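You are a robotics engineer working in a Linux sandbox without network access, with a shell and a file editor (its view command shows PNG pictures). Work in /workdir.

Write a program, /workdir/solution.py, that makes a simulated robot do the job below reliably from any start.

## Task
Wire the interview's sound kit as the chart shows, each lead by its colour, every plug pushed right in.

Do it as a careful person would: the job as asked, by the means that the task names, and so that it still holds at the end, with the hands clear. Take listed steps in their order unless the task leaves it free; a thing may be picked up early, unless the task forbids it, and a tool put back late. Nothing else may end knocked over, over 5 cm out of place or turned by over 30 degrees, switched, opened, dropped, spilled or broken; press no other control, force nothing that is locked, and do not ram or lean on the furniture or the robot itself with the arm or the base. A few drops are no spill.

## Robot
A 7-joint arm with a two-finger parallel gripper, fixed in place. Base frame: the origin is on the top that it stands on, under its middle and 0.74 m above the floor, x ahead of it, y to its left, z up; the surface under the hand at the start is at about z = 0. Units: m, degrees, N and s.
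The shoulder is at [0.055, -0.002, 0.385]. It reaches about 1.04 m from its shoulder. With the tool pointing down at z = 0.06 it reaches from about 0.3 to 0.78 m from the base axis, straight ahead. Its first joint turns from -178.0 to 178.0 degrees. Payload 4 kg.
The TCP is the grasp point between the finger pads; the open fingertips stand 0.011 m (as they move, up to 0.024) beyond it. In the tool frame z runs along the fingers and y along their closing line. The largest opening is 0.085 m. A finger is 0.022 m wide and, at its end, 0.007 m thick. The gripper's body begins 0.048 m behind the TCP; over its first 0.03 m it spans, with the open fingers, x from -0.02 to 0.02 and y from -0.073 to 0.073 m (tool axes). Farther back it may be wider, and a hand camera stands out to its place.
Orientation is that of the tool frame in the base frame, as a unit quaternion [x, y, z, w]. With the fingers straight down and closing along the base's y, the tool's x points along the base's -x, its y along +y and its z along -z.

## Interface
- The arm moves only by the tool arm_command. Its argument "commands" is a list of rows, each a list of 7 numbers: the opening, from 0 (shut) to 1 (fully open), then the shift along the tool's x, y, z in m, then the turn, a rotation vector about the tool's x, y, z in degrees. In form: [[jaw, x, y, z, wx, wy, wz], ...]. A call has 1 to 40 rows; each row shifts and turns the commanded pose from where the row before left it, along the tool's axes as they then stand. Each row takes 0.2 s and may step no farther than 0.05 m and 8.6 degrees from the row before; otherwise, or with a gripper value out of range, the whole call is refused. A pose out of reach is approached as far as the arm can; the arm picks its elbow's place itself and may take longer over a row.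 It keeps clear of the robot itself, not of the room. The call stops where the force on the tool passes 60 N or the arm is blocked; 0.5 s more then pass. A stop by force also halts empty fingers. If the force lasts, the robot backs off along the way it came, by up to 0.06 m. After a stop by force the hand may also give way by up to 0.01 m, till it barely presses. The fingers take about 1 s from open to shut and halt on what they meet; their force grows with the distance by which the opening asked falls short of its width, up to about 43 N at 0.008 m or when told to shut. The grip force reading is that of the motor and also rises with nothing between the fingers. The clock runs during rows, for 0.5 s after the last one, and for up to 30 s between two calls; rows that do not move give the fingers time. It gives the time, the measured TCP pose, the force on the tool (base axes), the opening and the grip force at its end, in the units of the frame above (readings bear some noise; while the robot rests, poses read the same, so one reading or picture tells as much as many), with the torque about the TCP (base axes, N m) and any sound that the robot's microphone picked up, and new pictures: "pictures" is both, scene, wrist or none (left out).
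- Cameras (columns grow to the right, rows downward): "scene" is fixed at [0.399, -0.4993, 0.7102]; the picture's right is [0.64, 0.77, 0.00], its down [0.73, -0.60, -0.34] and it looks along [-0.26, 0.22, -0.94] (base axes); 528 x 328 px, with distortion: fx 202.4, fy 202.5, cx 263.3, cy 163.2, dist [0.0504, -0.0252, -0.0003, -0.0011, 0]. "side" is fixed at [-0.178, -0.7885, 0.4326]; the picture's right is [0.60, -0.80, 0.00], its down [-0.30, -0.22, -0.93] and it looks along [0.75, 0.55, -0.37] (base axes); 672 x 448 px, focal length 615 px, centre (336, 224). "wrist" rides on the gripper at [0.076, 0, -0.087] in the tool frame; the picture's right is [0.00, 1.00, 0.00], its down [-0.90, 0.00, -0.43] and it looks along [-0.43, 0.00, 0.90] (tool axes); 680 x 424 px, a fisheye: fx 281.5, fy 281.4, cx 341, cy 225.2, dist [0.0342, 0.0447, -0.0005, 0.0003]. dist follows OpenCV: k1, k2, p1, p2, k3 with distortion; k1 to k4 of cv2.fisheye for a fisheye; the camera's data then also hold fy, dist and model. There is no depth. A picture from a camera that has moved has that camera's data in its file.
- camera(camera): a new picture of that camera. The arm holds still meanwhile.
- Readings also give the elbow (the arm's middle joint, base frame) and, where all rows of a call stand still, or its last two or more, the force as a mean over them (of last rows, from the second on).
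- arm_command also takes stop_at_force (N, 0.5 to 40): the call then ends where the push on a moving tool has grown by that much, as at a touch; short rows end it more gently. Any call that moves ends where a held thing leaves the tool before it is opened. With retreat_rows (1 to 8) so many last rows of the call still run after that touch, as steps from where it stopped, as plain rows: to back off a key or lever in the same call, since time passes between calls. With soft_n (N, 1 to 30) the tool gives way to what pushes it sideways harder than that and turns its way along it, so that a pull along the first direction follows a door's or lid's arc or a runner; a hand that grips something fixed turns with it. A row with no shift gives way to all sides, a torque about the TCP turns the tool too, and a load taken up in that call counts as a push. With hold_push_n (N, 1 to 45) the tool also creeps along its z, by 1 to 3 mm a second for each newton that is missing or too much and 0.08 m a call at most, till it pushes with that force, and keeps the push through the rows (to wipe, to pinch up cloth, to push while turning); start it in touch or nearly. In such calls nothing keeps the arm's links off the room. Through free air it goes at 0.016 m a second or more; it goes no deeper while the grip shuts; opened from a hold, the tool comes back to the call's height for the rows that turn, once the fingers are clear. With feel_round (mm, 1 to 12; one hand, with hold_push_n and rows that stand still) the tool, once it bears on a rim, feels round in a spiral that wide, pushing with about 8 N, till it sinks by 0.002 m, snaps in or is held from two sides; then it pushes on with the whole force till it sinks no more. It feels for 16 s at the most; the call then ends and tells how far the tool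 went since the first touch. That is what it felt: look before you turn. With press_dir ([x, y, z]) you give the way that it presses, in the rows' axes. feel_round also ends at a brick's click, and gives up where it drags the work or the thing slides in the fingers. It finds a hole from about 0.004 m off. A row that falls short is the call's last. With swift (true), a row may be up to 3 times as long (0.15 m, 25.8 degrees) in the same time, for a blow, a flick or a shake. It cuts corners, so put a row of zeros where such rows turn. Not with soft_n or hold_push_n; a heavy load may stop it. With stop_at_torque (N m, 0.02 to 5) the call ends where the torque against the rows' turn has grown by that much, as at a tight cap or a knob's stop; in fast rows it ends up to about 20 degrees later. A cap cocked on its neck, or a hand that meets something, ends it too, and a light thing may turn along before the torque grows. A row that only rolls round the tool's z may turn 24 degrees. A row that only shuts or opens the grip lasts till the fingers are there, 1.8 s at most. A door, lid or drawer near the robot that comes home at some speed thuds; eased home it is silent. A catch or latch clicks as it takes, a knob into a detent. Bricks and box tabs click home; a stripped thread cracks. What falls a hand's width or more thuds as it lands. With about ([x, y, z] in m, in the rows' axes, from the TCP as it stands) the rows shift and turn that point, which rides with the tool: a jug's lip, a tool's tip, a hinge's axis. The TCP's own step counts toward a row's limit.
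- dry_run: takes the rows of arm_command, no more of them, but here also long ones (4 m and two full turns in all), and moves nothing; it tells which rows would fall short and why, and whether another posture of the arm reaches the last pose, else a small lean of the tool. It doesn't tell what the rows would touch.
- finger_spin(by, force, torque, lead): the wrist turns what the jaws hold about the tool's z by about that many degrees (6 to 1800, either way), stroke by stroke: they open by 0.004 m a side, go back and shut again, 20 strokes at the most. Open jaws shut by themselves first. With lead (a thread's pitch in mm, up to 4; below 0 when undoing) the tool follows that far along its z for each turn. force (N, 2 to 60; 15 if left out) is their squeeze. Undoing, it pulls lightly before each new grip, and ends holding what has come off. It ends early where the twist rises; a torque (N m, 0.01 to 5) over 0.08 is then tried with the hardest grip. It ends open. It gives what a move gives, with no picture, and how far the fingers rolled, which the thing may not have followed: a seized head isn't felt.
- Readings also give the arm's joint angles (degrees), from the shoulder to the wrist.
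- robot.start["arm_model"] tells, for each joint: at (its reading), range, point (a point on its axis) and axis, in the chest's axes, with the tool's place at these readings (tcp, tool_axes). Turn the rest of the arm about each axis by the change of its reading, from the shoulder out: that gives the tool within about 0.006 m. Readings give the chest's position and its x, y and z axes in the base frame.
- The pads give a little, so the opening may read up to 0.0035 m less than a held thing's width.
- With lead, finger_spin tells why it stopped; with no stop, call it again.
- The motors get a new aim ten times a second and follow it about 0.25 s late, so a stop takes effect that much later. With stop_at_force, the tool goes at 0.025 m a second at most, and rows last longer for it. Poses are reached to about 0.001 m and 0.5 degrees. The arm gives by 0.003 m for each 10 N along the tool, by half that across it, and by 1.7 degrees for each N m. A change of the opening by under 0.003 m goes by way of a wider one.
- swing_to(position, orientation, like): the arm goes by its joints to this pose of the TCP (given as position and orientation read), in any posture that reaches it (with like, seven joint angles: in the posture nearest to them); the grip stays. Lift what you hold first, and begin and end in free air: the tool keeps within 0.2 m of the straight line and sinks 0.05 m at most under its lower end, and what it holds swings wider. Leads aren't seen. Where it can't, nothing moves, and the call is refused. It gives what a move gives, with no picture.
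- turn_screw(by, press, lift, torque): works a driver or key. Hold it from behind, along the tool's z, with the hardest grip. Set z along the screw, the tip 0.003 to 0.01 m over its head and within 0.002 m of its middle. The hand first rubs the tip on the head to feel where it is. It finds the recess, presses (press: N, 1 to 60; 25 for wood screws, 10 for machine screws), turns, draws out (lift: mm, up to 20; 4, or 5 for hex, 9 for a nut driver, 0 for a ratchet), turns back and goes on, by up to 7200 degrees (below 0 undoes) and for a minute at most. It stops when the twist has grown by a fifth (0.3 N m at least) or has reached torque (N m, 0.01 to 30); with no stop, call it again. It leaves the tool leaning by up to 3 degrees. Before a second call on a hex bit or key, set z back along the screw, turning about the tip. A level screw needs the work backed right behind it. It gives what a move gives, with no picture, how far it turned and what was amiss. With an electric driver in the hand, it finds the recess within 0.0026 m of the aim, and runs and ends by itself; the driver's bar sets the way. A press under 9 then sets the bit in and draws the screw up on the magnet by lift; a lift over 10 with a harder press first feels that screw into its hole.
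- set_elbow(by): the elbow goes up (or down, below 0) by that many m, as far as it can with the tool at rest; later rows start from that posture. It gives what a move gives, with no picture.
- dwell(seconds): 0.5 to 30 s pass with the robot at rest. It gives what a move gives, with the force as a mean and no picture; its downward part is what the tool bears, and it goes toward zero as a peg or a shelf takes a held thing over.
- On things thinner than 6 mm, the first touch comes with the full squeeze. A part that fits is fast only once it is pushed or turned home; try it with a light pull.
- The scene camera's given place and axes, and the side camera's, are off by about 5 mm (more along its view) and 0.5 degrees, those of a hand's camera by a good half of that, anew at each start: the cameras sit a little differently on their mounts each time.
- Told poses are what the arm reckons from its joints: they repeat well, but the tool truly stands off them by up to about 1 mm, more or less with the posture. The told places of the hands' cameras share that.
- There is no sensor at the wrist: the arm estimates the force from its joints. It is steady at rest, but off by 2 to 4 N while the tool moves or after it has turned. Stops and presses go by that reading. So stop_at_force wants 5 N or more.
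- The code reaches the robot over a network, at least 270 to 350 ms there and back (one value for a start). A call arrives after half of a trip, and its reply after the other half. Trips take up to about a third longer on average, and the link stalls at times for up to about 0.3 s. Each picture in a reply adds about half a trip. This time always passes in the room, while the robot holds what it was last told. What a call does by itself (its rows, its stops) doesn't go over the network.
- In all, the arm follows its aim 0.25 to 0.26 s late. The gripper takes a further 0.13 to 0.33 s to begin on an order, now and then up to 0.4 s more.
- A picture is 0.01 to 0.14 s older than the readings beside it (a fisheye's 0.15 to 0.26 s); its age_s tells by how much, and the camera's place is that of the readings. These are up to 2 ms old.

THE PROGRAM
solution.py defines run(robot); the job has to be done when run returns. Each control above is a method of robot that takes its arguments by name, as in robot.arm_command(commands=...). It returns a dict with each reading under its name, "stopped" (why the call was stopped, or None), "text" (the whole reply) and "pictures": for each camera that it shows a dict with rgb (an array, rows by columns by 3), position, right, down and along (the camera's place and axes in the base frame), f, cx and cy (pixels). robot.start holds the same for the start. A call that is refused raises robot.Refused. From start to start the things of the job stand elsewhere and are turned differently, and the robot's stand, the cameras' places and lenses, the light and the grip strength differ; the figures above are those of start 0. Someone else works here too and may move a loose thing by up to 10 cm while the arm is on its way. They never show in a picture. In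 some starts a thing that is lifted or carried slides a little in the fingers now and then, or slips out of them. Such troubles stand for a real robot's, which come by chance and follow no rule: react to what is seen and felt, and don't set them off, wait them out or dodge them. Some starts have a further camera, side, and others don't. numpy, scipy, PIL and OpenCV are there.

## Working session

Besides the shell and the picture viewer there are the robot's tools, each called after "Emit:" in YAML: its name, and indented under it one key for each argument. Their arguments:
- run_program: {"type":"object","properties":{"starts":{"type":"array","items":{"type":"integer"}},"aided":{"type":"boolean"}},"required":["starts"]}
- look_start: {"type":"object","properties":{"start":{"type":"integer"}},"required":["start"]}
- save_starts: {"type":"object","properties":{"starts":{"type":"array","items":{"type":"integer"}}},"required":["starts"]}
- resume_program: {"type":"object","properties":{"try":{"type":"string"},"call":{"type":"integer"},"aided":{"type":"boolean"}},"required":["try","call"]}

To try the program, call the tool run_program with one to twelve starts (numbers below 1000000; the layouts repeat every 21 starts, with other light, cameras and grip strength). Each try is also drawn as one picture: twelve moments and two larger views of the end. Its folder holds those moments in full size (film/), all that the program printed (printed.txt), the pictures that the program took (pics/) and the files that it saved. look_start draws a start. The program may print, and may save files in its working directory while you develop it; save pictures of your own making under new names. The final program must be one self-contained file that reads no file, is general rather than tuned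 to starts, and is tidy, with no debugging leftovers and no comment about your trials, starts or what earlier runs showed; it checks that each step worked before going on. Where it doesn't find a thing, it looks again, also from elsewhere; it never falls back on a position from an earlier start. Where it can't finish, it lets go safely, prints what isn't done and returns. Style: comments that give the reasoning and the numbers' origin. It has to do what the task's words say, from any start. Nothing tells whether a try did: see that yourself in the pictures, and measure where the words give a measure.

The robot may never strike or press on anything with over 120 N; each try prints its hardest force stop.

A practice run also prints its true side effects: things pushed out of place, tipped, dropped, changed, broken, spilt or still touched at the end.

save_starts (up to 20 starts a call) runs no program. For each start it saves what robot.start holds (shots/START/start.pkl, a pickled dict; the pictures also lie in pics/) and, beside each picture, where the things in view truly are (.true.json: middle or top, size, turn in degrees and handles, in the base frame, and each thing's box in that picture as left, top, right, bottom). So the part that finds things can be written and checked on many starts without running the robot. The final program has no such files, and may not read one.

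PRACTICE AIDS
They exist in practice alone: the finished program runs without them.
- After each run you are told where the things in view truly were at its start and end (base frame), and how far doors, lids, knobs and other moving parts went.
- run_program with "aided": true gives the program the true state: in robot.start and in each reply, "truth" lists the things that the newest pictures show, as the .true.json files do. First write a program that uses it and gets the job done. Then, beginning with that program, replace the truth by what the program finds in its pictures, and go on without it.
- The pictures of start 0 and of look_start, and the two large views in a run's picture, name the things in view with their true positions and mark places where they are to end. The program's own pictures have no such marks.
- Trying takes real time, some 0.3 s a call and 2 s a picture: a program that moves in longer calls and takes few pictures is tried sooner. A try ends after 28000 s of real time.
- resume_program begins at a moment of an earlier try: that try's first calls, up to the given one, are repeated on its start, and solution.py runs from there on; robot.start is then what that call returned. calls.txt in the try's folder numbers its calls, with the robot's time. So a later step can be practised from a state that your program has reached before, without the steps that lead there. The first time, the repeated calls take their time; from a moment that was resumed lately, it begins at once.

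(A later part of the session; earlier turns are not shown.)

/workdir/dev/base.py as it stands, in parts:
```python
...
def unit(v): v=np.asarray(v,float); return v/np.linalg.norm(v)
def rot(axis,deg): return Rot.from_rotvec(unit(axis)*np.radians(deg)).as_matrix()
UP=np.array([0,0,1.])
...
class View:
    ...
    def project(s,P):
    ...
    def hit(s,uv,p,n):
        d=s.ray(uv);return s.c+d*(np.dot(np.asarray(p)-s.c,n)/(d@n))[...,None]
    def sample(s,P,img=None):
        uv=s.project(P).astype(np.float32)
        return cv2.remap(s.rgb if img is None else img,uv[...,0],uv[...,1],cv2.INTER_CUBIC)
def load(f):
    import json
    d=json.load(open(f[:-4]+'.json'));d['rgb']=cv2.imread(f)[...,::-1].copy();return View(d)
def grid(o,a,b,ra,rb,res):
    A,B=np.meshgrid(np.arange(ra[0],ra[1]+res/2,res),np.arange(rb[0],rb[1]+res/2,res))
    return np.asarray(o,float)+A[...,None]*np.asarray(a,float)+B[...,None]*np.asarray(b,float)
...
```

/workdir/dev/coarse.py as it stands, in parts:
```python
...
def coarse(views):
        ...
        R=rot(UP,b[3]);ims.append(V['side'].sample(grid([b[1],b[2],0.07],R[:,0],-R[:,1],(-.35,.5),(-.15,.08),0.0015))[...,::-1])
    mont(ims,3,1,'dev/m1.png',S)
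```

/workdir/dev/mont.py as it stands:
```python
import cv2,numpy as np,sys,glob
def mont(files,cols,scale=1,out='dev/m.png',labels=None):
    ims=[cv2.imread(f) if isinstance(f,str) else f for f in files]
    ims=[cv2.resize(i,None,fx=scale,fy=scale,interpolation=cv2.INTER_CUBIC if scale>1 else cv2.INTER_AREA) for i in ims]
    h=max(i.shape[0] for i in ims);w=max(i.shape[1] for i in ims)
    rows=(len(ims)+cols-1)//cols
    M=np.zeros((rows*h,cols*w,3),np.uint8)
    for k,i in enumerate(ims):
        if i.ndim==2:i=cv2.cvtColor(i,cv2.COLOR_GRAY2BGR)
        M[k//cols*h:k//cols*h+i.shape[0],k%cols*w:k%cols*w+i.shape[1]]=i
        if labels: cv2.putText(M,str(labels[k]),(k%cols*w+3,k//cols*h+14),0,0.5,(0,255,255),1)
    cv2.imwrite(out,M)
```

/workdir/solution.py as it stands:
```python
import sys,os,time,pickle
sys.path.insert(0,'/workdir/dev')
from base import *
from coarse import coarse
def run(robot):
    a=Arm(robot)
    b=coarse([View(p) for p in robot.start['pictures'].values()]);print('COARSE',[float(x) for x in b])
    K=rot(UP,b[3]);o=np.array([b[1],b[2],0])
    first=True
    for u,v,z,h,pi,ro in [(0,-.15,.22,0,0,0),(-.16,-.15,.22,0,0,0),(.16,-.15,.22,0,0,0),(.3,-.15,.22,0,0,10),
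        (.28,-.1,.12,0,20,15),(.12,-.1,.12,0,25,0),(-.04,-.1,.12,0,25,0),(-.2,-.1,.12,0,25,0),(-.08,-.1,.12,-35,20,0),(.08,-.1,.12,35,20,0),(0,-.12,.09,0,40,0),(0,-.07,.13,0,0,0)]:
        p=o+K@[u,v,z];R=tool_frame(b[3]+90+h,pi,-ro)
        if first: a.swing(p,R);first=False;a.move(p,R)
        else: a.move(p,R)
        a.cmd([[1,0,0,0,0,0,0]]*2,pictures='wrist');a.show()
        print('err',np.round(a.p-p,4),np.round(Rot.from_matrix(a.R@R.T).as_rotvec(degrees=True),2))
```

```bash
cd /workdir; ls runs; cut -c1-200 runs/005*/printed.txt
```

```text
003_start0
004_start0
005_start0
005_start14
005_start16
005_start3
005_start30
005_start4
COARSE [0.6012583374977112, 0.43800000000000006, -0.118, 351.0]
 t 7.7 p [0.4144, -0.2658, 0.2199] F [-5.5, 0.2, -3.3] T [-0.35, -0.55, 0.16] gap 0.0852 0.2 q [-38.0, 30.8, -1.4, 102.9, 1.1, 46.2, -62.9] stop None
err [-0.0001  0.0004 -0.0001] [-0.09 -0.07  0.08]
 t 10.9 p [0.2568, -0.2411, 0.2202] F [-4.3, 2.0, -1.1] T [-0.53, -0.45, 0.13] gap 0.0852 0.1 q [-50.6, 18.0, 0.4, 126.4, -0.1, 36.0, -48.4] stop None
err [0.0003 0.     0.0002] [ 0.26  0.22 -0.41]
 t 16.3 p [0.5727, -0.2905, 0.2206] F [-4.0, 1.9, -2.1] T [-0.55, -0.42, 0.32] gap 0.0852 0.0 q [-29.1, 47.1, 1.0, 69.5, -0.6, 63.4, -68.9] stop None
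err [0.0001 0.0007 0.0006] [-0.24  0.1  -0.01]
 t 19.5 p [0.7108, -0.3132, 0.2211] F [-5.1, 1.4, -1.8] T [-0.43, -0.48, 0.2] gap 0.0852 0.0 q [-27.1, 60.1, 0.5, 42.6, -4.3, 67.9, -70.3] stop None
err [-0.     -0.0001  0.0011] [ 0.28 -0.11  0.15]
 t 22.6 p [0.6995, -0.2607, 0.1198] F [-5.6, 0.2, -1.4] T [-0.32, -0.7, 0.17] gap 0.0852 0.0 q [-38.7, 66.2, -14.7, 55.6, -13.6, 54.5, -55.5] stop None
err [ 0.0006 -0.0001 -0.0002] [-0.15 -0.38  0.03]
 t 25.9 p [0.541, -0.2352, 0.1205] F [-4.9, -0.3, -0.2] T [-0.17, -0.44, -0.18] gap 0.0852 0.1 q [-44.8, 58.3, -12.2, 74.4, -13.4, 60.7, -54.3] stop None
err [0.0001 0.0003 0.0005] [ 0.08  0.06 -0.29]
 t 29.5 p [0.383, -0.2109, 0.1208] F [-6.2, -1.4, -0.9] T [-0.1, -0.52, -0.06] gap 0.0852 0.1 q [-57.7, 47.5, -14.3, 104.3, -12.4, 45.7, -42.5] stop None
err [ 0.0002 -0.0004  0.0008] [0.01 0.37 0.2 ]
 t 32.8 p [0.225, -0.186, 0.1195] F [-5.9, 0.9, -1.9] T [-0.2, -0.5, 0.07] gap 0.0852 0.0 q [-76.0, 41.5, -14.3, 125.8, -8.4, 34.2, -27.6] stop None
err [ 0.0002 -0.0005 -0.0005] [-0.28 -0.02  0.19]
 t 36.1 p [0.3427, -0.204, 0.1205] F [-4.5, -0.9, -1.4] T [-0.07, -0.51, -0.06] gap 0.0852 0.1 q [-63.7, 40.0, -13.8, 124.7, -30.7, 22.5, -52.1] stop None
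err [-0.0006  0.0003  0.0005] [ 0.54 -0.04 -0.  ]
 t 40.3 p [0.5011, -0.2299, 0.1201] F [-8.5, 0.9, -1.5] T [-0.41, -0.94, -0.1] gap 0.0852 0.0 q [-40.7, 57.2, -13.6, 74.9, 1.1, 65.5, -33.2] stop None
err [-0.0003 -0.0006  0.0001] [-0.19 -0.05 -0.11]
 t 43.9 p [0.4198, -0.2367, 0.0904] F [-6.5, -0.9, -1.6] T [0.19, -0.43, -0.47] gap 0.0852 0.2 q [-62.0, 62.7, -16.2, 84.5, -15.9, 62.9, -37.0] stop None
err [ 0.0006 -0.0002  0.0004] [-0.12  0.02  0.2 ]
 t 47.3 p [0.4269, -0.1876, 0.1295] F [-5.7, 1.1, -2.3] T [-0.35, -0.66, 0.32] gap 0.0852 0.1 q [-24.2, 38.3, 4.3, 113.0, -5.4, 29.0, -67.0] stop None
err [-0.0001 -0.0005 -0.0005] [-0.07  0.09 -0.24]
COARSE [0.6264483332633972, 0.41000000000000003, 0.21799999999999997, 42.0]
 t 15.2 p [0.5107, 0.1069, 0.2203] F [-0.4, 1.1, 1.3] T [-0.36, -0.55, -0.07] gap 0.0853 0.1 q [14.5, 32.8, 1.9, 98.8, -1.3, 48.5, -60.3] stop None
err [0.0003 0.0004 0.0003] [-0.06  0.15 -0.26]
 t 18.4 p [0.3909, -0.0011, 0.2187] F [-0.4, 0.5, 1.7] T [-0.03, -0.6, -0.08] gap 0.0853 0.1 q [1.5, 19.8, 2.5, 123.6, -1.5, 36.6, -46.2] stop None
err [-0.0006 -0.0006 -0.0013] [ 0.1  -0.05 -0.16]
 t 22.4 p [0.6277, 0.2141, 0.2211] F [-1.2, 0.9, 0.9] T [-0.24, -0.67, -0.05] gap 0.0853 0.1 q [21.3, 49.2, 1.7, 65.1, -1.5, 65.5, -67.3] stop None
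err [-0.0016  0.0005  0.0011] [ 0.16 -0.2   0.2 ]
 t 25.6 p [0.7327, 0.3069, 0.2196] F [0.7, 1.8, 1.1] T [-0.43, -0.46, 0.01] gap 0.0853 0.0 q [23.5, 63.7, 1.2, 34.8, -4.3, 72.0, -69.8] stop None
err [-0.0006 -0.0004 -0.0004] [-0.15 -0.14  0.15]
 t 28.6 p [0.6858, 0.3319, 0.1202] F [0.3, 0.7, 0.3] T [-0.29, -0.57, 0.05] gap 0.0853 0.2 q [13.4, 68.8, -11.8, 48.4, -15.7, 59.3, -55.3] stop None
err [0.0008 0.0009 0.0002] [ 0.11 -0.1  -0.36]
 t 31.9 p [0.5664, 0.2228, 0.1208] F [-0.2, 0.3, -0.2] T [-0.22, -0.54, -0.02] gap 0.0853 0.1 q [6.1, 60.6, -11.8, 68.7, -12.9, 64.7, -54.0] stop None
err [ 0.0003 -0.0012  0.0008] [0.19 0.31 0.25]
 t 35.1 p [0.4473, 0.1172, 0.1202] F [-0.4, 0.2, -0.1] T [-0.16, -0.6, 0.0] gap 0.0853 0.0 q [-5.7, 48.5, -12.8, 100.6, -12.9, 48.0, -41.8] stop None
err [0.0001 0.0003 0.0002] [-0.42 -0.18  0.2 ]
 t 38.3 p [0.3276, 0.01, 0.1207] F [-0.7, -0.4, 0.2] T [-0.01, -0.73, 0.06] gap 0.0853 0.2 q [-22.6, 42.0, -11.9, 122.0, -10.4, 37.8, -26.5] stop None
err [-0.0007  0.0001  0.0007] [ 0.04  0.16 -0.12]
 t 41.6 p [0.4174, 0.0905, 0.1199] F [0.1, -0.1, -0.4] T [-0.21, -0.66, 0.0] gap 0.0853 0.1 q [-10.3, 40.6, -10.8, 121.1, -31.2, 25.3, -52.0] stop None
err [-0.0001  0.0003 -0.0001] [0.17 0.01 0.  ]
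 t 45.6 p [0.5367, 0.1967, 0.1193] F [-0.2, 0.2, 0.4] T [-0.19, -0.63, -0.03] gap 0.0853 0.1 q [10.7, 59.3, -12.1, 69.6, 0.3, 68.9, -32.2] stop None
err [ 0.0003 -0.0005 -0.0007] [-0.26 -0.02 -0.37]
 t 49.0 p [0.4912, 0.1285, 0.0899] F [-0.3, 0.6, 0.5] T [-0.23, -0.6, 0.2] gap 0.0853 0.0 q [-9.5, 64.1, -13.8, 79.4, -17.5, 66.8, -36.3] stop None
err [ 0.0009 -0.0003 -0.0001] [0.13 0.1  0.27]
 t 52.4 p [0.4561, 0.1664, 0.1297] F [-0.6, 0.9, 1.2] T [-0.15, -0.69, -0.02] gap 0.0853 0.0 q [25.2, 39.5, 4.0, 109.7, -5.6, 30.9, -65.4] stop None
err [-0.0007  0.0004 -0.0003] [ 0.26  0.01 -0.16]
COARSE [0.639859676361084, 0.41000000000000003, 0.21799999999999997, 42.0]
 t 14.7 p [0.5102, 0.1066, 0.2203] F [1.1, 0.1, -1.4] T [0.13, 0.56, -0.06] gap 0.0852 0.1 q [14.4, 32.7, 2.0, 98.9, -1.6, 48.4, -59.8] stop None
err [-0.0002  0.0001  0.0003] [ 0.05  0.1  -0.05]
 t 17.7 p [0.3919, -0.0006, 0.2194] F [0.7, -0.8, -2.0] T [0.19, 0.33, -0.25] gap 0.0852 0.1 q [2.0, 19.8, 2.8, 123.5, -1.3, 36.6, -46.3] stop None
err [ 0.0004 -0.0001 -0.0006] [-0.14 -0.31  0.1 ]
 t 21.5 p [0.6298, 0.2128, 0.2192] F [1.6, -0.8, -2.1] T [0.23, 0.68, -0.25] gap 0.0852 0.1 q [21.2, 49.7, 1.8, 64.3, -1.6, 66.0, -67.3] stop None
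err [ 0.0005 -0.0008 -0.0008] [0.05 0.1  0.1 ]
 t 24.7 p [0.7335, 0.3073, 0.2201] F [1.2, -0.8, -1.2] T [0.19, 0.49, -0.02] gap 0.0852 0.0 q [23.4, 64.1, 1.3, 33.7, -4.5, 73.0, -69.9] stop None
err [0.0002 0.     0.0001] [-0.16  0.12  0.16]
 t 27.6 p [0.6853, 0.3318, 0.1202] F [1.5, -1.5, -0.8] T [0.51, 0.55, -0.19] gap 0.0852 0.1 q [13.2, 68.6, -12.0, 48.9, -15.8, 58.8, -54.9] stop None
err [0.0003 0.0008 0.0002] [ 0.33 -0.21 -0.28]
 t 30.8 p [0.5662, 0.2236, 0.1203] F [1.2, -1.2, -1.5] T [0.64, 0.64, -0.32] gap 0.0852 0.1 q [6.4, 60.5, -11.6, 68.7, -12.8, 64.5, -54.4] stop None
err [ 0.0001 -0.0004  0.0003] [-0.1   0.32  0.08]
 t 34.0 p [0.4465, 0.1173, 0.1198] F [0.7, -1.4, -1.2] T [0.53, 0.43, -0.31] gap 0.0852 0.0 q [-6.0, 48.4, -12.9, 101.0, -13.1, 47.5, -41.7] stop None
err [-0.0007  0.0004 -0.0002] [-0.24 -0.26  0.06]
 t 37.0 p [0.3278, 0.0101, 0.1195] F [1.6, -1.6, -1.2] T [0.47, 0.58, -0.15] gap 0.0852 0.1 q [-22.7, 42.2, -12.0, 122.0, -10.3, 37.6, -26.4] stop None
err [-0.0005  0.0002 -0.0005] [ 0.11 -0.02 -0.  ]
 t 40.2 p [0.4182, 0.0898, 0.12] F [-0.1, -1.0, -1.0] T [0.27, 0.24, -0.12] gap 0.0852 0.1 q [-10.1, 40.6, -10.5, 120.7, -31.0, 25.8, -52.5] stop None
err [ 0.0007 -0.0004  0.    ] [ 0.06  0.26 -0.04]
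 t 44.2 p [0.536, 0.1972, 0.1209] F [0.7, -1.6, -0.9] T [0.43, 0.51, -0.46] gap 0.0852 0.1 q [10.4, 58.9, -12.5, 70.2, 0.4, 68.4, -31.8] stop None
err [-0.0004 -0.      0.0009] [ 0.11 -0.31 -0.08]
 t 47.6 p [0.4911, 0.1293, 0.0897] F [0.2, -1.2, -1.7] T [0.7, 0.45, -0.52] gap 0.0852 0.1 q [-9.5, 64.1, -13.9, 79.5, -17.4, 66.6, -36.4] stop None
err [ 0.0008  0.0005 -0.0003] [ 0.04 -0.09  0.24]
 t 50.9 p [0.4569, 0.166, 0.1302] F [2.1, -0.9, -2.0] T [0.32, 0.67, -0.17] gap 0.0852 0.0 q [26.4, 39.6, 5.3, 109.3, -6.0, 31.5, -65.5] stop None
err [0.0001 0.     0.0002] [-0.36  0.04 -0.26]
COARSE [0.6423977613449097, 0.43800000000000006, -0.132, 357.0]
 t 15.4 p [0.43, -0.2819, 0.22] F [2.0, 0.2, 0.1] T [-0.16, 0.39, -0.05] gap 0.0853 0.0 q [-37.8, 33.1, -0.2, 98.3, -0.3, 48.6, -55.4] stop None
err [-0.0001 -0.0001  0.    ] [ 0.32 -0.17 -0.24]
 t 18.6 p [0.2704, -0.2732, 0.2198] F [3.9, 1.2, -1.1] T [-0.4, 0.82, -0.12] gap 0.0853 0.1 q [-52.5, 21.1, 0.0, 121.0, 0.2, 37.9, -40.9] stop None
err [ 0.      0.0002 -0.0002] [-0.08  0.08 -0.24]
 t 22.5 p [0.5893, -0.2889, 0.2205] F [1.7, 2.4, -0.1] T [-0.42, 0.41, -0.11] gap 0.0853 0.1 q [-28.3, 48.7, 0.8, 66.2, -0.5, 64.8, -63.7] stop None
err [-0.0006  0.0013  0.0005] [-0.33 -0.15  0.25]
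 t 25.5 p [0.7306, -0.298, 0.2206] F [0.9, 1.4, -0.5] T [-0.42, 0.29, -0.04] gap 0.0853 0.2 q [-26.2, 63.0, -1.9, 36.4, -2.4, 71.6, -66.8] stop None
err [ 0.0009 -0.0005  0.0006] [0.18 0.17 0.09]
 t 28.5 p [0.7119, -0.2463, 0.1196] F [4.5, 2.5, -1.3] T [-0.46, 0.76, 0.09] gap 0.0853 0.1 q [-36.4, 68.7, -14.0, 49.1, -13.4, 60.3, -52.7] stop None
err [-0.0005  0.0002 -0.0004] [ 0.14  0.05 -0.21]
 t 33.1 p [0.553, -0.2383, 0.1199] F [2.9, 2.4, -1.6] T [-0.5, 0.54, 0.17] gap 0.0853 0.0 q [-43.4, 60.9, -12.8, 68.2, -10.8, 65.9, -51.5] stop None
err [ 0.0004 -0.0002 -0.0001] [ 0.26 -0.1   0.07]
 t 36.4 p [0.3925, -0.2299, 0.1194] F [3.2, 1.3, -1.4] T [-0.17, 0.61, 0.18] gap 0.0853 0.1 q [-56.5, 49.5, -13.6, 98.3, -9.7, 50.6, -39.6] stop None
err [-0.0003 -0.0001 -0.0006] [-0.23  0.08  0.03]
 t 39.6 p [0.2337, -0.221, 0.1196] F [3.6, 1.3, -1.5] T [-0.22, 0.68, 0.16] gap 0.0853 0.0 q [-73.6, 43.2, -12.5, 117.8, -5.4, 41.4, -25.4] stop None
err [ 0.0007  0.0004 -0.0004] [-0.15  0.16  0.05]
 t 42.8 p [0.3523, -0.2283, 0.121] F [1.8, 1.5, 0.0] T [-0.38, 0.41, 0.11] gap 0.0853 0.2 q [-62.2, 41.3, -11.0, 118.3, -26.3, 28.9, -50.4] stop None
err [-0.0006 -0.0006  0.001 ] [ 0.19 -0.43  0.05]
 t 46.9 p [0.5127, -0.2364, 0.1193] F [3.2, 3.5, -1.8] T [-0.66, 0.69, 0.07] gap 0.0853 0.0 q [-39.4, 59.3, -13.7, 69.9, 3.0, 69.4, -29.2] stop None
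err [ 0.     -0.0004 -0.0007] [-0.17 -0.01 -0.06]
 t 50.4 p [0.4318, -0.2515, 0.0906] F [4.4, 2.0, -1.4] T [-0.34, 0.74, 0.45] gap 0.0853 0.0 q [-59.3, 65.3, -15.3, 76.3, -13.5, 70.0, -35.7] stop None
err [0.0001 0.0003 0.0006] [0.05 0.03 0.08]
 t 54.0 p [0.4347, -0.202, 0.1296] F [4.3, -0.7, -1.4] T [-0.02, 0.77, -0.02] gap 0.0853 0.0 q [-26.8, 39.3, 2.4, 110.2, -2.9, 30.7, -62.0] stop None
err [ 0.0004 -0.0001 -0.0004] [ 0.    0.16 -0.08]
COARSE [0.6172542572021484, 0.494, 0.14800000000000013, 45.0]
 t 14.2 p [0.6001, 0.0419, 0.2201] F [-0.5, -1.5, -2.7] T [0.16, -0.35, -0.2] gap 0.0853 0.0 q [4.8, 41.3, 1.0, 81.8, -0.9, 56.9, -48.5] stop None
err [ 0.     -0.      0.0001] [ 0.11 -0.04  0.08]
 t 17.5 p [0.4869, -0.0709, 0.2208] F [-0.8, -0.9, -0.4] T [0.05, -0.48, -0.23] gap 0.0853 0.2 q [-8.5, 29.7, 1.3, 104.8, -0.5, 45.6, -35.0] stop None
err [-0.      0.0003  0.0008] [-0.36  0.03  0.08]
 t 21.3 p [0.7137, 0.1547, 0.2196] F [-1.3, -0.8, -3.7] T [0.07, -0.42, -0.2] gap 0.0853 0.0 q [14.1, 60.0, 2.9, 42.2, -2.7, 77.9, -57.0] stop None
err [ 0.0005 -0.0004 -0.0004] [ 0.11 -0.04 -0.03]
 t 24.7 p [0.7811, 0.2233, 0.2195] F [0.6, 1.0, -4.4] T [-0.28, -0.18, -0.18] gap 0.0853 0.0 q [15.8, 78.2, 2.9, 1.5, -6.3, 94.1, -61.2] stop None
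err [-0.0311 -0.0308 -0.0005] [-2.08  2.04 -0.12]
 t 29.0 p [0.761, 0.2751, 0.1201] F [-1.5, -2.5, -2.9] T [0.41, -0.49, -0.41] gap 0.0853 0.0 q [11.4, 88.0, -6.1, 1.8, -18.5, 88.8, -53.9] stop None
err [-0.0017 -0.0002  0.0001] [-0.18 -0.5  -0.23]
 t 33.8 p [0.6521, 0.1619, 0.1205] F [-0.8, 0.3, -3.2] T [0.04, -0.29, -0.21] gap 0.0853 0.1 q [4.8, 71.5, -2.5, 40.9, -17.2, 84.6, -46.4] stop None
err [ 0.0025 -0.0002  0.0005] [0.48 0.29 0.36]
 t 37.1 p [0.5362, 0.0501, 0.1203] F [-0.4, -0.1, -1.7] T [0.09, -0.29, -0.24] gap 0.0853 0.0 q [-5.7, 55.7, -2.4, 79.2, -15.5, 65.2, -32.3] stop None
err [-0.0002  0.0011  0.0003] [-0.15  0.09 -0.37]
 t 40.4 p [0.4237, -0.0646, 0.1203] F [0.0, -1.5, -0.5] T [0.11, -0.22, -0.26] gap 0.0853 0.0 q [-19.5, 48.2, -0.8, 99.2, -12.0, 55.9, -17.1] stop None
err [ 0.0004 -0.0005  0.0003] [0.01 0.09 0.34]
 t 43.6 p [0.5079, 0.0205, 0.1205] F [-2.4, 0.3, -3.7] T [0.0, -0.6, -0.28] gap 0.0853 0.0 q [-8.8, 46.0, 2.2, 101.4, -29.9, 43.6, -45.9] stop None
err [-0.0002 -0.0002  0.0005] [-0.3  -0.18 -0.23]
 t 47.7 p [0.6217, 0.1338, 0.1204] F [1.5, -0.6, -0.9] T [0.12, 0.0, -0.37] gap 0.0853 0.1 q [8.4, 68.0, -3.5, 46.9, -3.8, 83.9, -19.2] stop None
err [ 0.0004 -0.0001  0.0004] [ 0.34 -0.03  0.04]
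 t 51.2 p [0.5791, 0.0632, 0.0899] F [-0.7, -0.6, -1.3] T [0.14, -0.21, -0.4] gap 0.0853 0.1 q [-8.5, 74.1, -4.9, 49.7, -19.1, 89.0, -33.0] stop None
err [ 0.0002  0.0001 -0.0001] [-0.    0.08  0.24]
 t 54.7 p [0.5429, 0.0988, 0.1298] F [0.7, 2.3, -1.3] T [-0.31, -0.26, -0.22] gap 0.0853 0.1 q [16.8, 44.8, 8.3, 96.4, -8.8, 39.7, -49.4] stop None
err [-0.0006  0.0003 -0.0002] [-0.27  0.24 -0.39]
COARSE [0.588819146156311, 0.45200000000000007, 0.18999999999999995, 42.0]
 t 14.6 p [0.5522, 0.0795, 0.2195] F [-5.4, -1.9, 6.0] T [0.14, -1.22, 0.12] gap 0.0851 0.0 q [10.1, 36.5, 1.5, 91.7, -0.9, 51.7, -56.6] stop None
err [-0.0002  0.001  -0.0005] [-0.2  -0.16 -0.26]
 t 17.8 p [0.433, -0.029, 0.2194] F [-5.5, -4.1, 5.4] T [0.48, -1.1, 0.06] gap 0.0851 0.0 q [-3.3, 23.8, 1.7, 116.1, -0.9, 39.9, -42.2] stop None
err [-0.0005 -0.0005 -0.0006] [-0.09 -0.21  0.2 ]
 t 21.8 p [0.672, 0.185, 0.2195] F [-5.1, -3.8, 4.7] T [0.46, -1.11, 0.05] gap 0.0851 0.1 q [17.3, 54.4, 1.7, 54.3, -1.6, 71.5, -63.8] stop None
err [ 0.0007 -0.0006 -0.0005] [ 0.09  0.21 -0.01]
 t 25.1 p [0.7758, 0.279, 0.221] F [-6.0, -2.5, 3.6] T [0.2, -1.28, 0.03] gap 0.0851 0.1 q [19.7, 74.6, 1.1, 10.1, -5.1, 86.2, -67.5] stop None
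err [ 0.0005 -0.0003  0.001 ] [0.11 0.13 0.03]
 t 28.4 p [0.7278, 0.3028, 0.1196] F [-4.1, -3.4, 3.2] T [0.24, -0.95, -0.17] gap 0.0851 0.0 q [11.6, 74.9, -10.7, 33.6, -15.3, 69.0, -54.2] stop None
err [ 0.0008 -0.0002 -0.0004] [ 0.   -0.15  0.05]
 t 31.7 p [0.6074, 0.196, 0.1201] F [-5.6, -3.4, 4.1] T [0.22, -1.22, -0.3] gap 0.0851 0.1 q [5.0, 64.4, -9.0, 58.5, -13.6, 71.5, -52.1] stop None
err [-0.0007  0.      0.0001] [-0.03  0.07 -0.23]
 t 34.8 p [0.4892, 0.0893, 0.1199] F [-5.3, -3.2, 3.8] T [0.15, -1.23, -0.22] gap 0.0851 0.1 q [-7.6, 51.7, -10.9, 91.5, -12.2, 54.8, -40.1] stop None
err [ 0.      0.0004 -0.0001] [-0.03  0.07 -0.23]
 t 38.0 p [0.3706, -0.0189, 0.12] F [-4.9, -3.0, 4.8] T [0.09, -1.22, -0.28] gap 0.0851 0.0 q [-23.1, 44.4, -9.7, 112.7, -9.2, 44.9, -25.0] stop None
err [ 0.0003 -0.0008  0.    ] [-0.03  0.02  0.39]
 t 41.1 p [0.4596, 0.0614, 0.1201] F [-4.8, -1.6, 2.7] T [0.1, -0.99, -0.18] gap 0.0851 0.0 q [-11.2, 42.5, -7.1, 113.1, -28.6, 32.0, -52.1] stop None
err [ 0.0001 -0.0008  0.0001] [ 0.01 -0.28 -0.3 ]
 t 45.1 p [0.578, 0.1699, 0.1199] F [-5.2, -3.8, 5.4] T [0.34, -1.33, -0.11] gap 0.0851 0.1 q [8.3, 63.1, -11.5, 59.9, 1.1, 75.2, -28.6] stop None
err [-0.0004  0.0007 -0.0001] [ 0.02 -0.07 -0.06]
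 t 48.4 p [0.5326, 0.1013, 0.0903] F [-4.7, -3.1, 4.5] T [0.02, -1.11, -0.52] gap 0.0851 0.1 q [-10.4, 67.9, -12.6, 67.9, -16.0, 75.0, -36.8] stop None
err [0.0003 0.0005 0.0003] [-0.03  0.01  0.33]
 t 51.6 p [0.499, 0.1374, 0.1299] F [-4.7, -2.5, 4.9] T [0.23, -1.12, 0.14] gap 0.0851 0.1 q [19.7, 41.9, 3.8, 103.3, -4.6, 35.1, -60.9] stop None
err [ 0.0002 -0.0006 -0.0001] [0.09 0.21 0.1 ]
```

```bash
cd /workdir
cat > dev/nuts.py <<'E'
from base import *
from scipy.optimize import least_squares
from scipy.ndimage import maximum_filter
SU=np.array([-.260,-.161,-.072,-.024,.024,.072,.162,.251,.303,.403])
HOLE=np.array([6.4,6.4,6.4,6.4,5.5,3.5,5.5,3.5,3.5,3.5])*1e-3
SZ=.038
def nut_template(hole,res,half=.0125,blur=.0005):
    n=int(round(half/res));a,b=np.meshgrid(*[(np.arange(-4*n-2,4*n+2)+.5)*res/4]*2)
    hexa=np.maximum(np.abs(b),np.abs(a)*.866+np.abs(b)*.5)<.0083
    t=(hexa&(np.hypot(a,b)>hole/2+.0005)).astype(np.float32)
    t=cv2.resize(t,(2*n+1,2*n+1),interpolation=cv2.INTER_AREA)
    return cv2.GaussianBlur(t,(0,0),blur/res)
def whiteness(v): return v.rgb.min(2).astype(np.float32)
def peak(s):
    i,j=np.unravel_index(s.argmax(),s.shape)
    if not(0<i<s.shape[0]-1 and 0<j<s.shape[1]-1):return None,0
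    f=lambda a,b,c:(a-c)/(2*(a-2*b+c)-1e-12)
    return np.array([j+f(*s[i,j-1:j+2]),i+f(*s[i-1:i+2,j])]),s[i,j]
def find_nut(v,P,K,hole,search,res=.0003):
    t=nut_template(hole,res);n=int(search/res);h=(n+t.shape[0]//2)*res
    im=v.sample(grid(P,K[:,0],UP,(-h,h),(-h,h),res),whiteness(v))
    pk,sc=peak(cv2.matchTemplate(im,t,cv2.TM_CCOEFF_NORMED))
    if pk is None:return None,0
    d=(pk-n)*res
    return v.project(P+d[0]*K[:,0]+d[1]*UP),sc
def rough_row(v,o,yaw):
    K=rot(UP,yaw);res=.001;t=nut_template(.005,res,blur=.0008)
    G=grid(o,K[:,0],UP,(-.36,.5),(-.05,.12),res)
    s=cv2.matchTemplate(v.sample(G,whiteness(v)),t,cv2.TM_CCOEFF_NORMED);h=t.shape[0]//2
    i,j=np.nonzero((s==maximum_filter(s,15))&(s>.6))
    P=v.hit(v.project(G[i+h,j+h]),[0,0,SZ],UP)[:,:2]
    best=(0,)
    for a in range(len(P)):
        for b in range(len(P)):
            d=P[b]-P[a];L=np.linalg.norm(d)
            if L<.08 or d@K[:2,0]<L*np.cos(np.radians(15)):continue
            for m in range(10):
                for n in range(m+1,10):
                    if abs(SU[n]-SU[m]-L)>.004+.03*L:continue
                    S=P[a]+np.outer((SU-SU[m])/(SU[n]-SU[m]),d)
                    e=np.linalg.norm(S[:,None]-P,axis=2).min(1);sc=np.clip(1-(e/.006)**2,0,1).sum()
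                    if sc>best[0]:best=(sc,S[3:5].mean(0),np.degrees(np.arctan2(d[1],d[0])))
    return best
def shifted(v,x):
    import copy
    w=copy.copy(v);w.c=v.c+x[:3]@v.M;w.M=Rot.from_rotvec(x[3:6]).as_matrix()@v.M;return w
if __name__=='__main__':
    import glob
    np.set_printoptions(suppress=True,linewidth=200)
    for d in sorted(glob.glob('runs/005*')):
        b=eval(open(d+'/printed.txt').readline()[7:])
        V=[load(f) for f in sorted(glob.glob(d+'/pics/*wrist.png'))[1:]]
        for k in (0,6):
            r=rough_row(V[k],np.array([b[1],b[2],0]),b[3]);print(d,np.round(b,3),np.round(r[0],1),np.round(r[1],4),round(r[2],2))
        o=np.r_[r[1],0];K=rot(UP,r[2]);obs=[]
        for k,v in enumerate(V):
            for j in range(10):
                P=o+K[:,0]*SU[j]+UP*SZ
                if -unit(v.c-P)@K[:,1]<.45:continue
                uv,sc=find_nut(v,P,K,HOLE[j],.01)
                if sc>.8:obs.append((k,j,uv))
        def f(x):
            W=[shifted(shifted(v,x[:6]),x[40+6*k:46+6*k]) for k,v in enumerate(V)]
            K=rot(UP,np.degrees(x[8]));S=np.r_[x[6:8],SZ+x[9]]+np.outer(SU+x[10:20],K[:,0])+np.outer(x[20:30],K[:,1])+np.outer(x[30:40],UP)
            return np.r_[np.concatenate([W[k].project(S[j])-uv for k,j,uv in obs])/.2,x[:3]/.003,x[3:6]/.005,x[10:40]/.003,x[12:16].sum()/1e-5,x[20:30].sum()/1e-5,x[20:30]@SU/1e-5,x[30:40].sum()/1e-5,(x[40:].reshape(-1,6)/([.0003]*3+[.0007]*3)).ravel()]
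        x0=np.zeros(40+6*len(V));x0[6:9]=[*r[1],np.radians(r[2])]
        s=least_squares(f,x0,loss='soft_l1',x_scale=.001);x=s.x;sd=np.sqrt(np.diag(np.linalg.inv(s.jac.T@s.jac)))
        print(' n',len(obs),'rms',np.round(np.std(s.fun[:2*len(obs)])*.2,2),'cam',np.round(x[:3]*1e3,1),np.round(np.degrees(x[3:6]),2),'kit',np.round(x[6:8],4),np.round(np.degrees(x[8]),2),'dz',np.round(x[9]*1e3,2),'sd',np.round(sd[:10]*1e3,2))
        print(' u',np.round((SU+x[10:20])*1e3,1),'\n v',np.round(x[20:30]*1e3,1),'z',np.round(x[30:40]*1e3,1),'view',np.round(x[40:].reshape(-1,6).std(0)*1e3,2))
E
time python3 dev/nuts.py
```

```text
runs/005_start0 [  0.601   0.438  -0.118 351.   ] 6.9 [ 0.4384 -0.1459] -0.02
runs/005_start0 [  0.601   0.438  -0.118 351.   ] 6.8 [ 0.438  -0.1458] 0.03
 n 75 rms 0.05 cam [2.4 0.6 0.9] [-0.1   0.1  -0.06] kit [ 0.4363 -0.1457] -0.03 dz -0.08 sd [0.46 0.58 0.45 1.2  0.77 0.74 0.46 0.36 0.98 0.58]
 u [-260.  -160.1  -72.   -24.    24.    72.   160.   249.   301.1  400.2] 
 v [ 0.   0.  -0.  -0.  -0.   0.  -0.1  0.  -0.   0. ] z [ 0.1  0.1  0.1  0.   0.1 -0.  -0.  -0.1 -0.1 -0.2] view [0.16 0.11 0.15 0.22 0.22 0.11]
runs/005_start14 [ 0.626  0.41   0.218 42.   ] 7.9 [0.4126 0.2028] 44.94
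runs/005_start14 [ 0.626  0.41   0.218 42.   ] 9.8 [0.4138 0.2012] 44.82
 n 83 rms 0.04 cam [0.3 2.4 6. ] [-0.01 -0.16  0.12] kit [0.4108 0.203 ] 45.02 dz -0.2 sd [0.46 0.54 0.45 1.14 0.69 0.72 0.41 0.42 0.9  0.54]
 u [-260.  -160.   -72.   -24.    24.    72.   159.9  248.9  300.8  399.7] 
 v [ 0.1  0.  -0.  -0.  -0.   0.   0.   0.   0.   0. ] z [-0.1 -0.  -0.  -0.   0.   0.  -0.   0.   0.   0.1] view [0.11 0.1  0.1  0.13 0.22 0.16]
runs/005_start16 [ 0.64   0.41   0.218 42.   ] 8.8 [0.4012 0.2054] 44.97
runs/005_start16 [ 0.64   0.41   0.218 42.   ] 9.5 [0.4007 0.2069] 44.96
 n 84 rms 0.03 cam [-4.2 -3.2  2.3] [-0.04  0.13  0.01] kit [0.4086 0.2053] 44.98 dz 0.04 sd [0.48 0.53 0.44 1.16 0.71 0.71 0.42 0.41 0.94 0.52]
 u [-260.1 -160.1  -72.   -24.    24.    72.   160.1  249.1  301.   400.1] 
 v [ 0.1 -0.  -0.  -0.  -0.   0.  -0.   0.  -0.   0. ] z [ 0.   0.   0.   0.   0.   0.   0.  -0.  -0.  -0.1] view [0.13 0.11 0.09 0.11 0.21 0.22]
runs/005_start3 [  0.642   0.438  -0.132 357.   ] 8.9 [ 0.4352 -0.1393] -0.07
runs/005_start3 [  0.642   0.438  -0.132 357.   ] 9.7 [ 0.4357 -0.1376] -0.32
 n 85 rms 0.07 cam [-0.9 -2.8  3.4] [ 0.07 -0.18  0.15] kit [ 0.4349 -0.1436] 0.08 dz 0.11 sd [0.46 0.55 0.44 1.13 0.69 0.71 0.46 0.37 0.91 0.54]
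 u [-259.8 -160.   -72.   -24.    24.    72.   160.1  249.3  301.4  400.7] 
 v [ 0. -0. -0. -0.  0.  0. -0.  0.  0. -0.] z [ 0.5  0.4  0.2  0.2  0.1  0.  -0.1 -0.3 -0.4 -0.5] view [0.09 0.1  0.14 0.15 0.11 0.15]
runs/005_start30 [ 0.617  0.494  0.148 45.   ] 9.0 [0.4825 0.1433] 44.74
runs/005_start30 [ 0.617  0.494  0.148 45.   ] 9.8 [0.4811 0.1438] 44.71
 n 88 rms 0.08 cam [ 3.8 -2.5  1. ] [ 0.04 -0.31  0.27] kit [0.4807 0.1363] 44.98 dz 0.46 sd [0.45 0.54 0.45 1.11 0.7  0.73 0.39 0.41 0.97 0.54]
 u [-260.3 -160.1  -72.   -24.    24.    72.   160.   249.2  301.2  400.2] 
 v [ 0.2 -0.  -0.  -0.1 -0.1 -0.  -0.   0.1  0.1 -0. ] z [-0.5 -0.3 -0.2 -0.1 -0.   0.   0.1  0.2  0.3  0.5] view [0.16 0.07 0.13 0.12 0.16 0.12]
runs/005_start4 [ 0.589  0.452  0.19  42.   ] 8.9 [0.4508 0.1659] 44.77
runs/005_start4 [ 0.589  0.452  0.19  42.   ] 9.7 [0.4516 0.1633] 44.56
 n 81 rms 0.04 cam [-0.3  3.8  4.2] [ 0.19 -0.15  0.2 ] kit [0.4469 0.1693] 44.96 dz -0.4 sd [0.44 0.54 0.43 1.18 0.71 0.7  0.39 0.39 0.95 0.53]
 u [-260.1 -160.   -72.   -24.    24.    72.   160.   249.1  301.1  400.2] 
 v [ 0.1  0.   0.  -0.1 -0.1 -0.  -0.1  0.  -0.   0.1] z [ 0.1  0.1 -0.   0.   0.1 -0.  -0.  -0.1 -0.1 -0.1] view [0.08 0.05 0.08 0.09 0.17 0.25]
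real	0m34.218s
user	0m43.840s
sys	0m0.268s
```

```bash
cd /workdir
cat > dev/t.py <<'E'
import sys;sys.path.insert(0,'dev')
from mont import *;from base import *;from nuts import shifted
x=np.r_[np.array([2.4,.6,.9])*1e-3,np.radians([-.1,.1,-.06])]
ims=[]
for f,c,yaw in (('003_start0/pics/014',(.285,-.254,.007),-10),('004_start0/pics/004',(.226,-.244,.007),-10),('004_start0/pics/042',(.6,-.297,.006),7),('005_start0/pics/*022',(.493,-.208,.006),9),('003_start0/pics/010',(.553,-.198,.006),9)):
    g=glob.glob('runs/'+f+'_wrist.png') or [sorted(glob.glob('runs/005_start0/pics/*wrist.png'))[-1]]
    v=shifted(load(g[0]),x);K=rot(UP,yaw+90);print(np.round((v.c-c)@K,3))
    im=v.sample(grid(c,K[:,0],K[:,1],(-.055,.04),(-.011,.011),.0001))[...,::-1].copy()
    for a in range(-50,41,5):
        X=(a+55)*10;cv2.line(im,(X,0),(X,25),(0,0,0));cv2.putText(im,str(a),(X+2,12),0,.35,(0,0,0))
    for b in range(-10,11,2):cv2.line(im,(0,110+b*10),(15,110+b*10),(0,0,0))
    ims.append(im)
mont(ims,2,1,'dev/m1.png')
ims=[]
for s,(kx,ky,ka) in {3:(.4349,-.1436,0),4:(.4469,.1693,45),16:(.4086,.2053,45),30:(.4807,.1363,45)}.items():
    v=load(sorted(glob.glob(f'runs/005_start{s}/pics/*wrist.png'))[1]);K=rot(UP,ka)
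    ims.append(v.sample(grid([kx,ky,.005],K[:,0],-K[:,1],(-.4,.55),(-.02,.36),.001))[...,::-1])
mont(ims,2,1,'dev/m2.png')
a=cv2.imread('dev/m1.png');b=cv2.imread('dev/m2.png');cv2.imwrite('dev/m1.png',np.vstack([a[:,:1900],b[:,:1900]]))
E
python3 dev/t.py
```

```text
[-0.057  0.027  0.119]
[-0.114  0.     0.123]
[-0.107  0.001  0.124]
[-0.036  0.294  0.16 ]
[-0.105  0.022  0.121]
```

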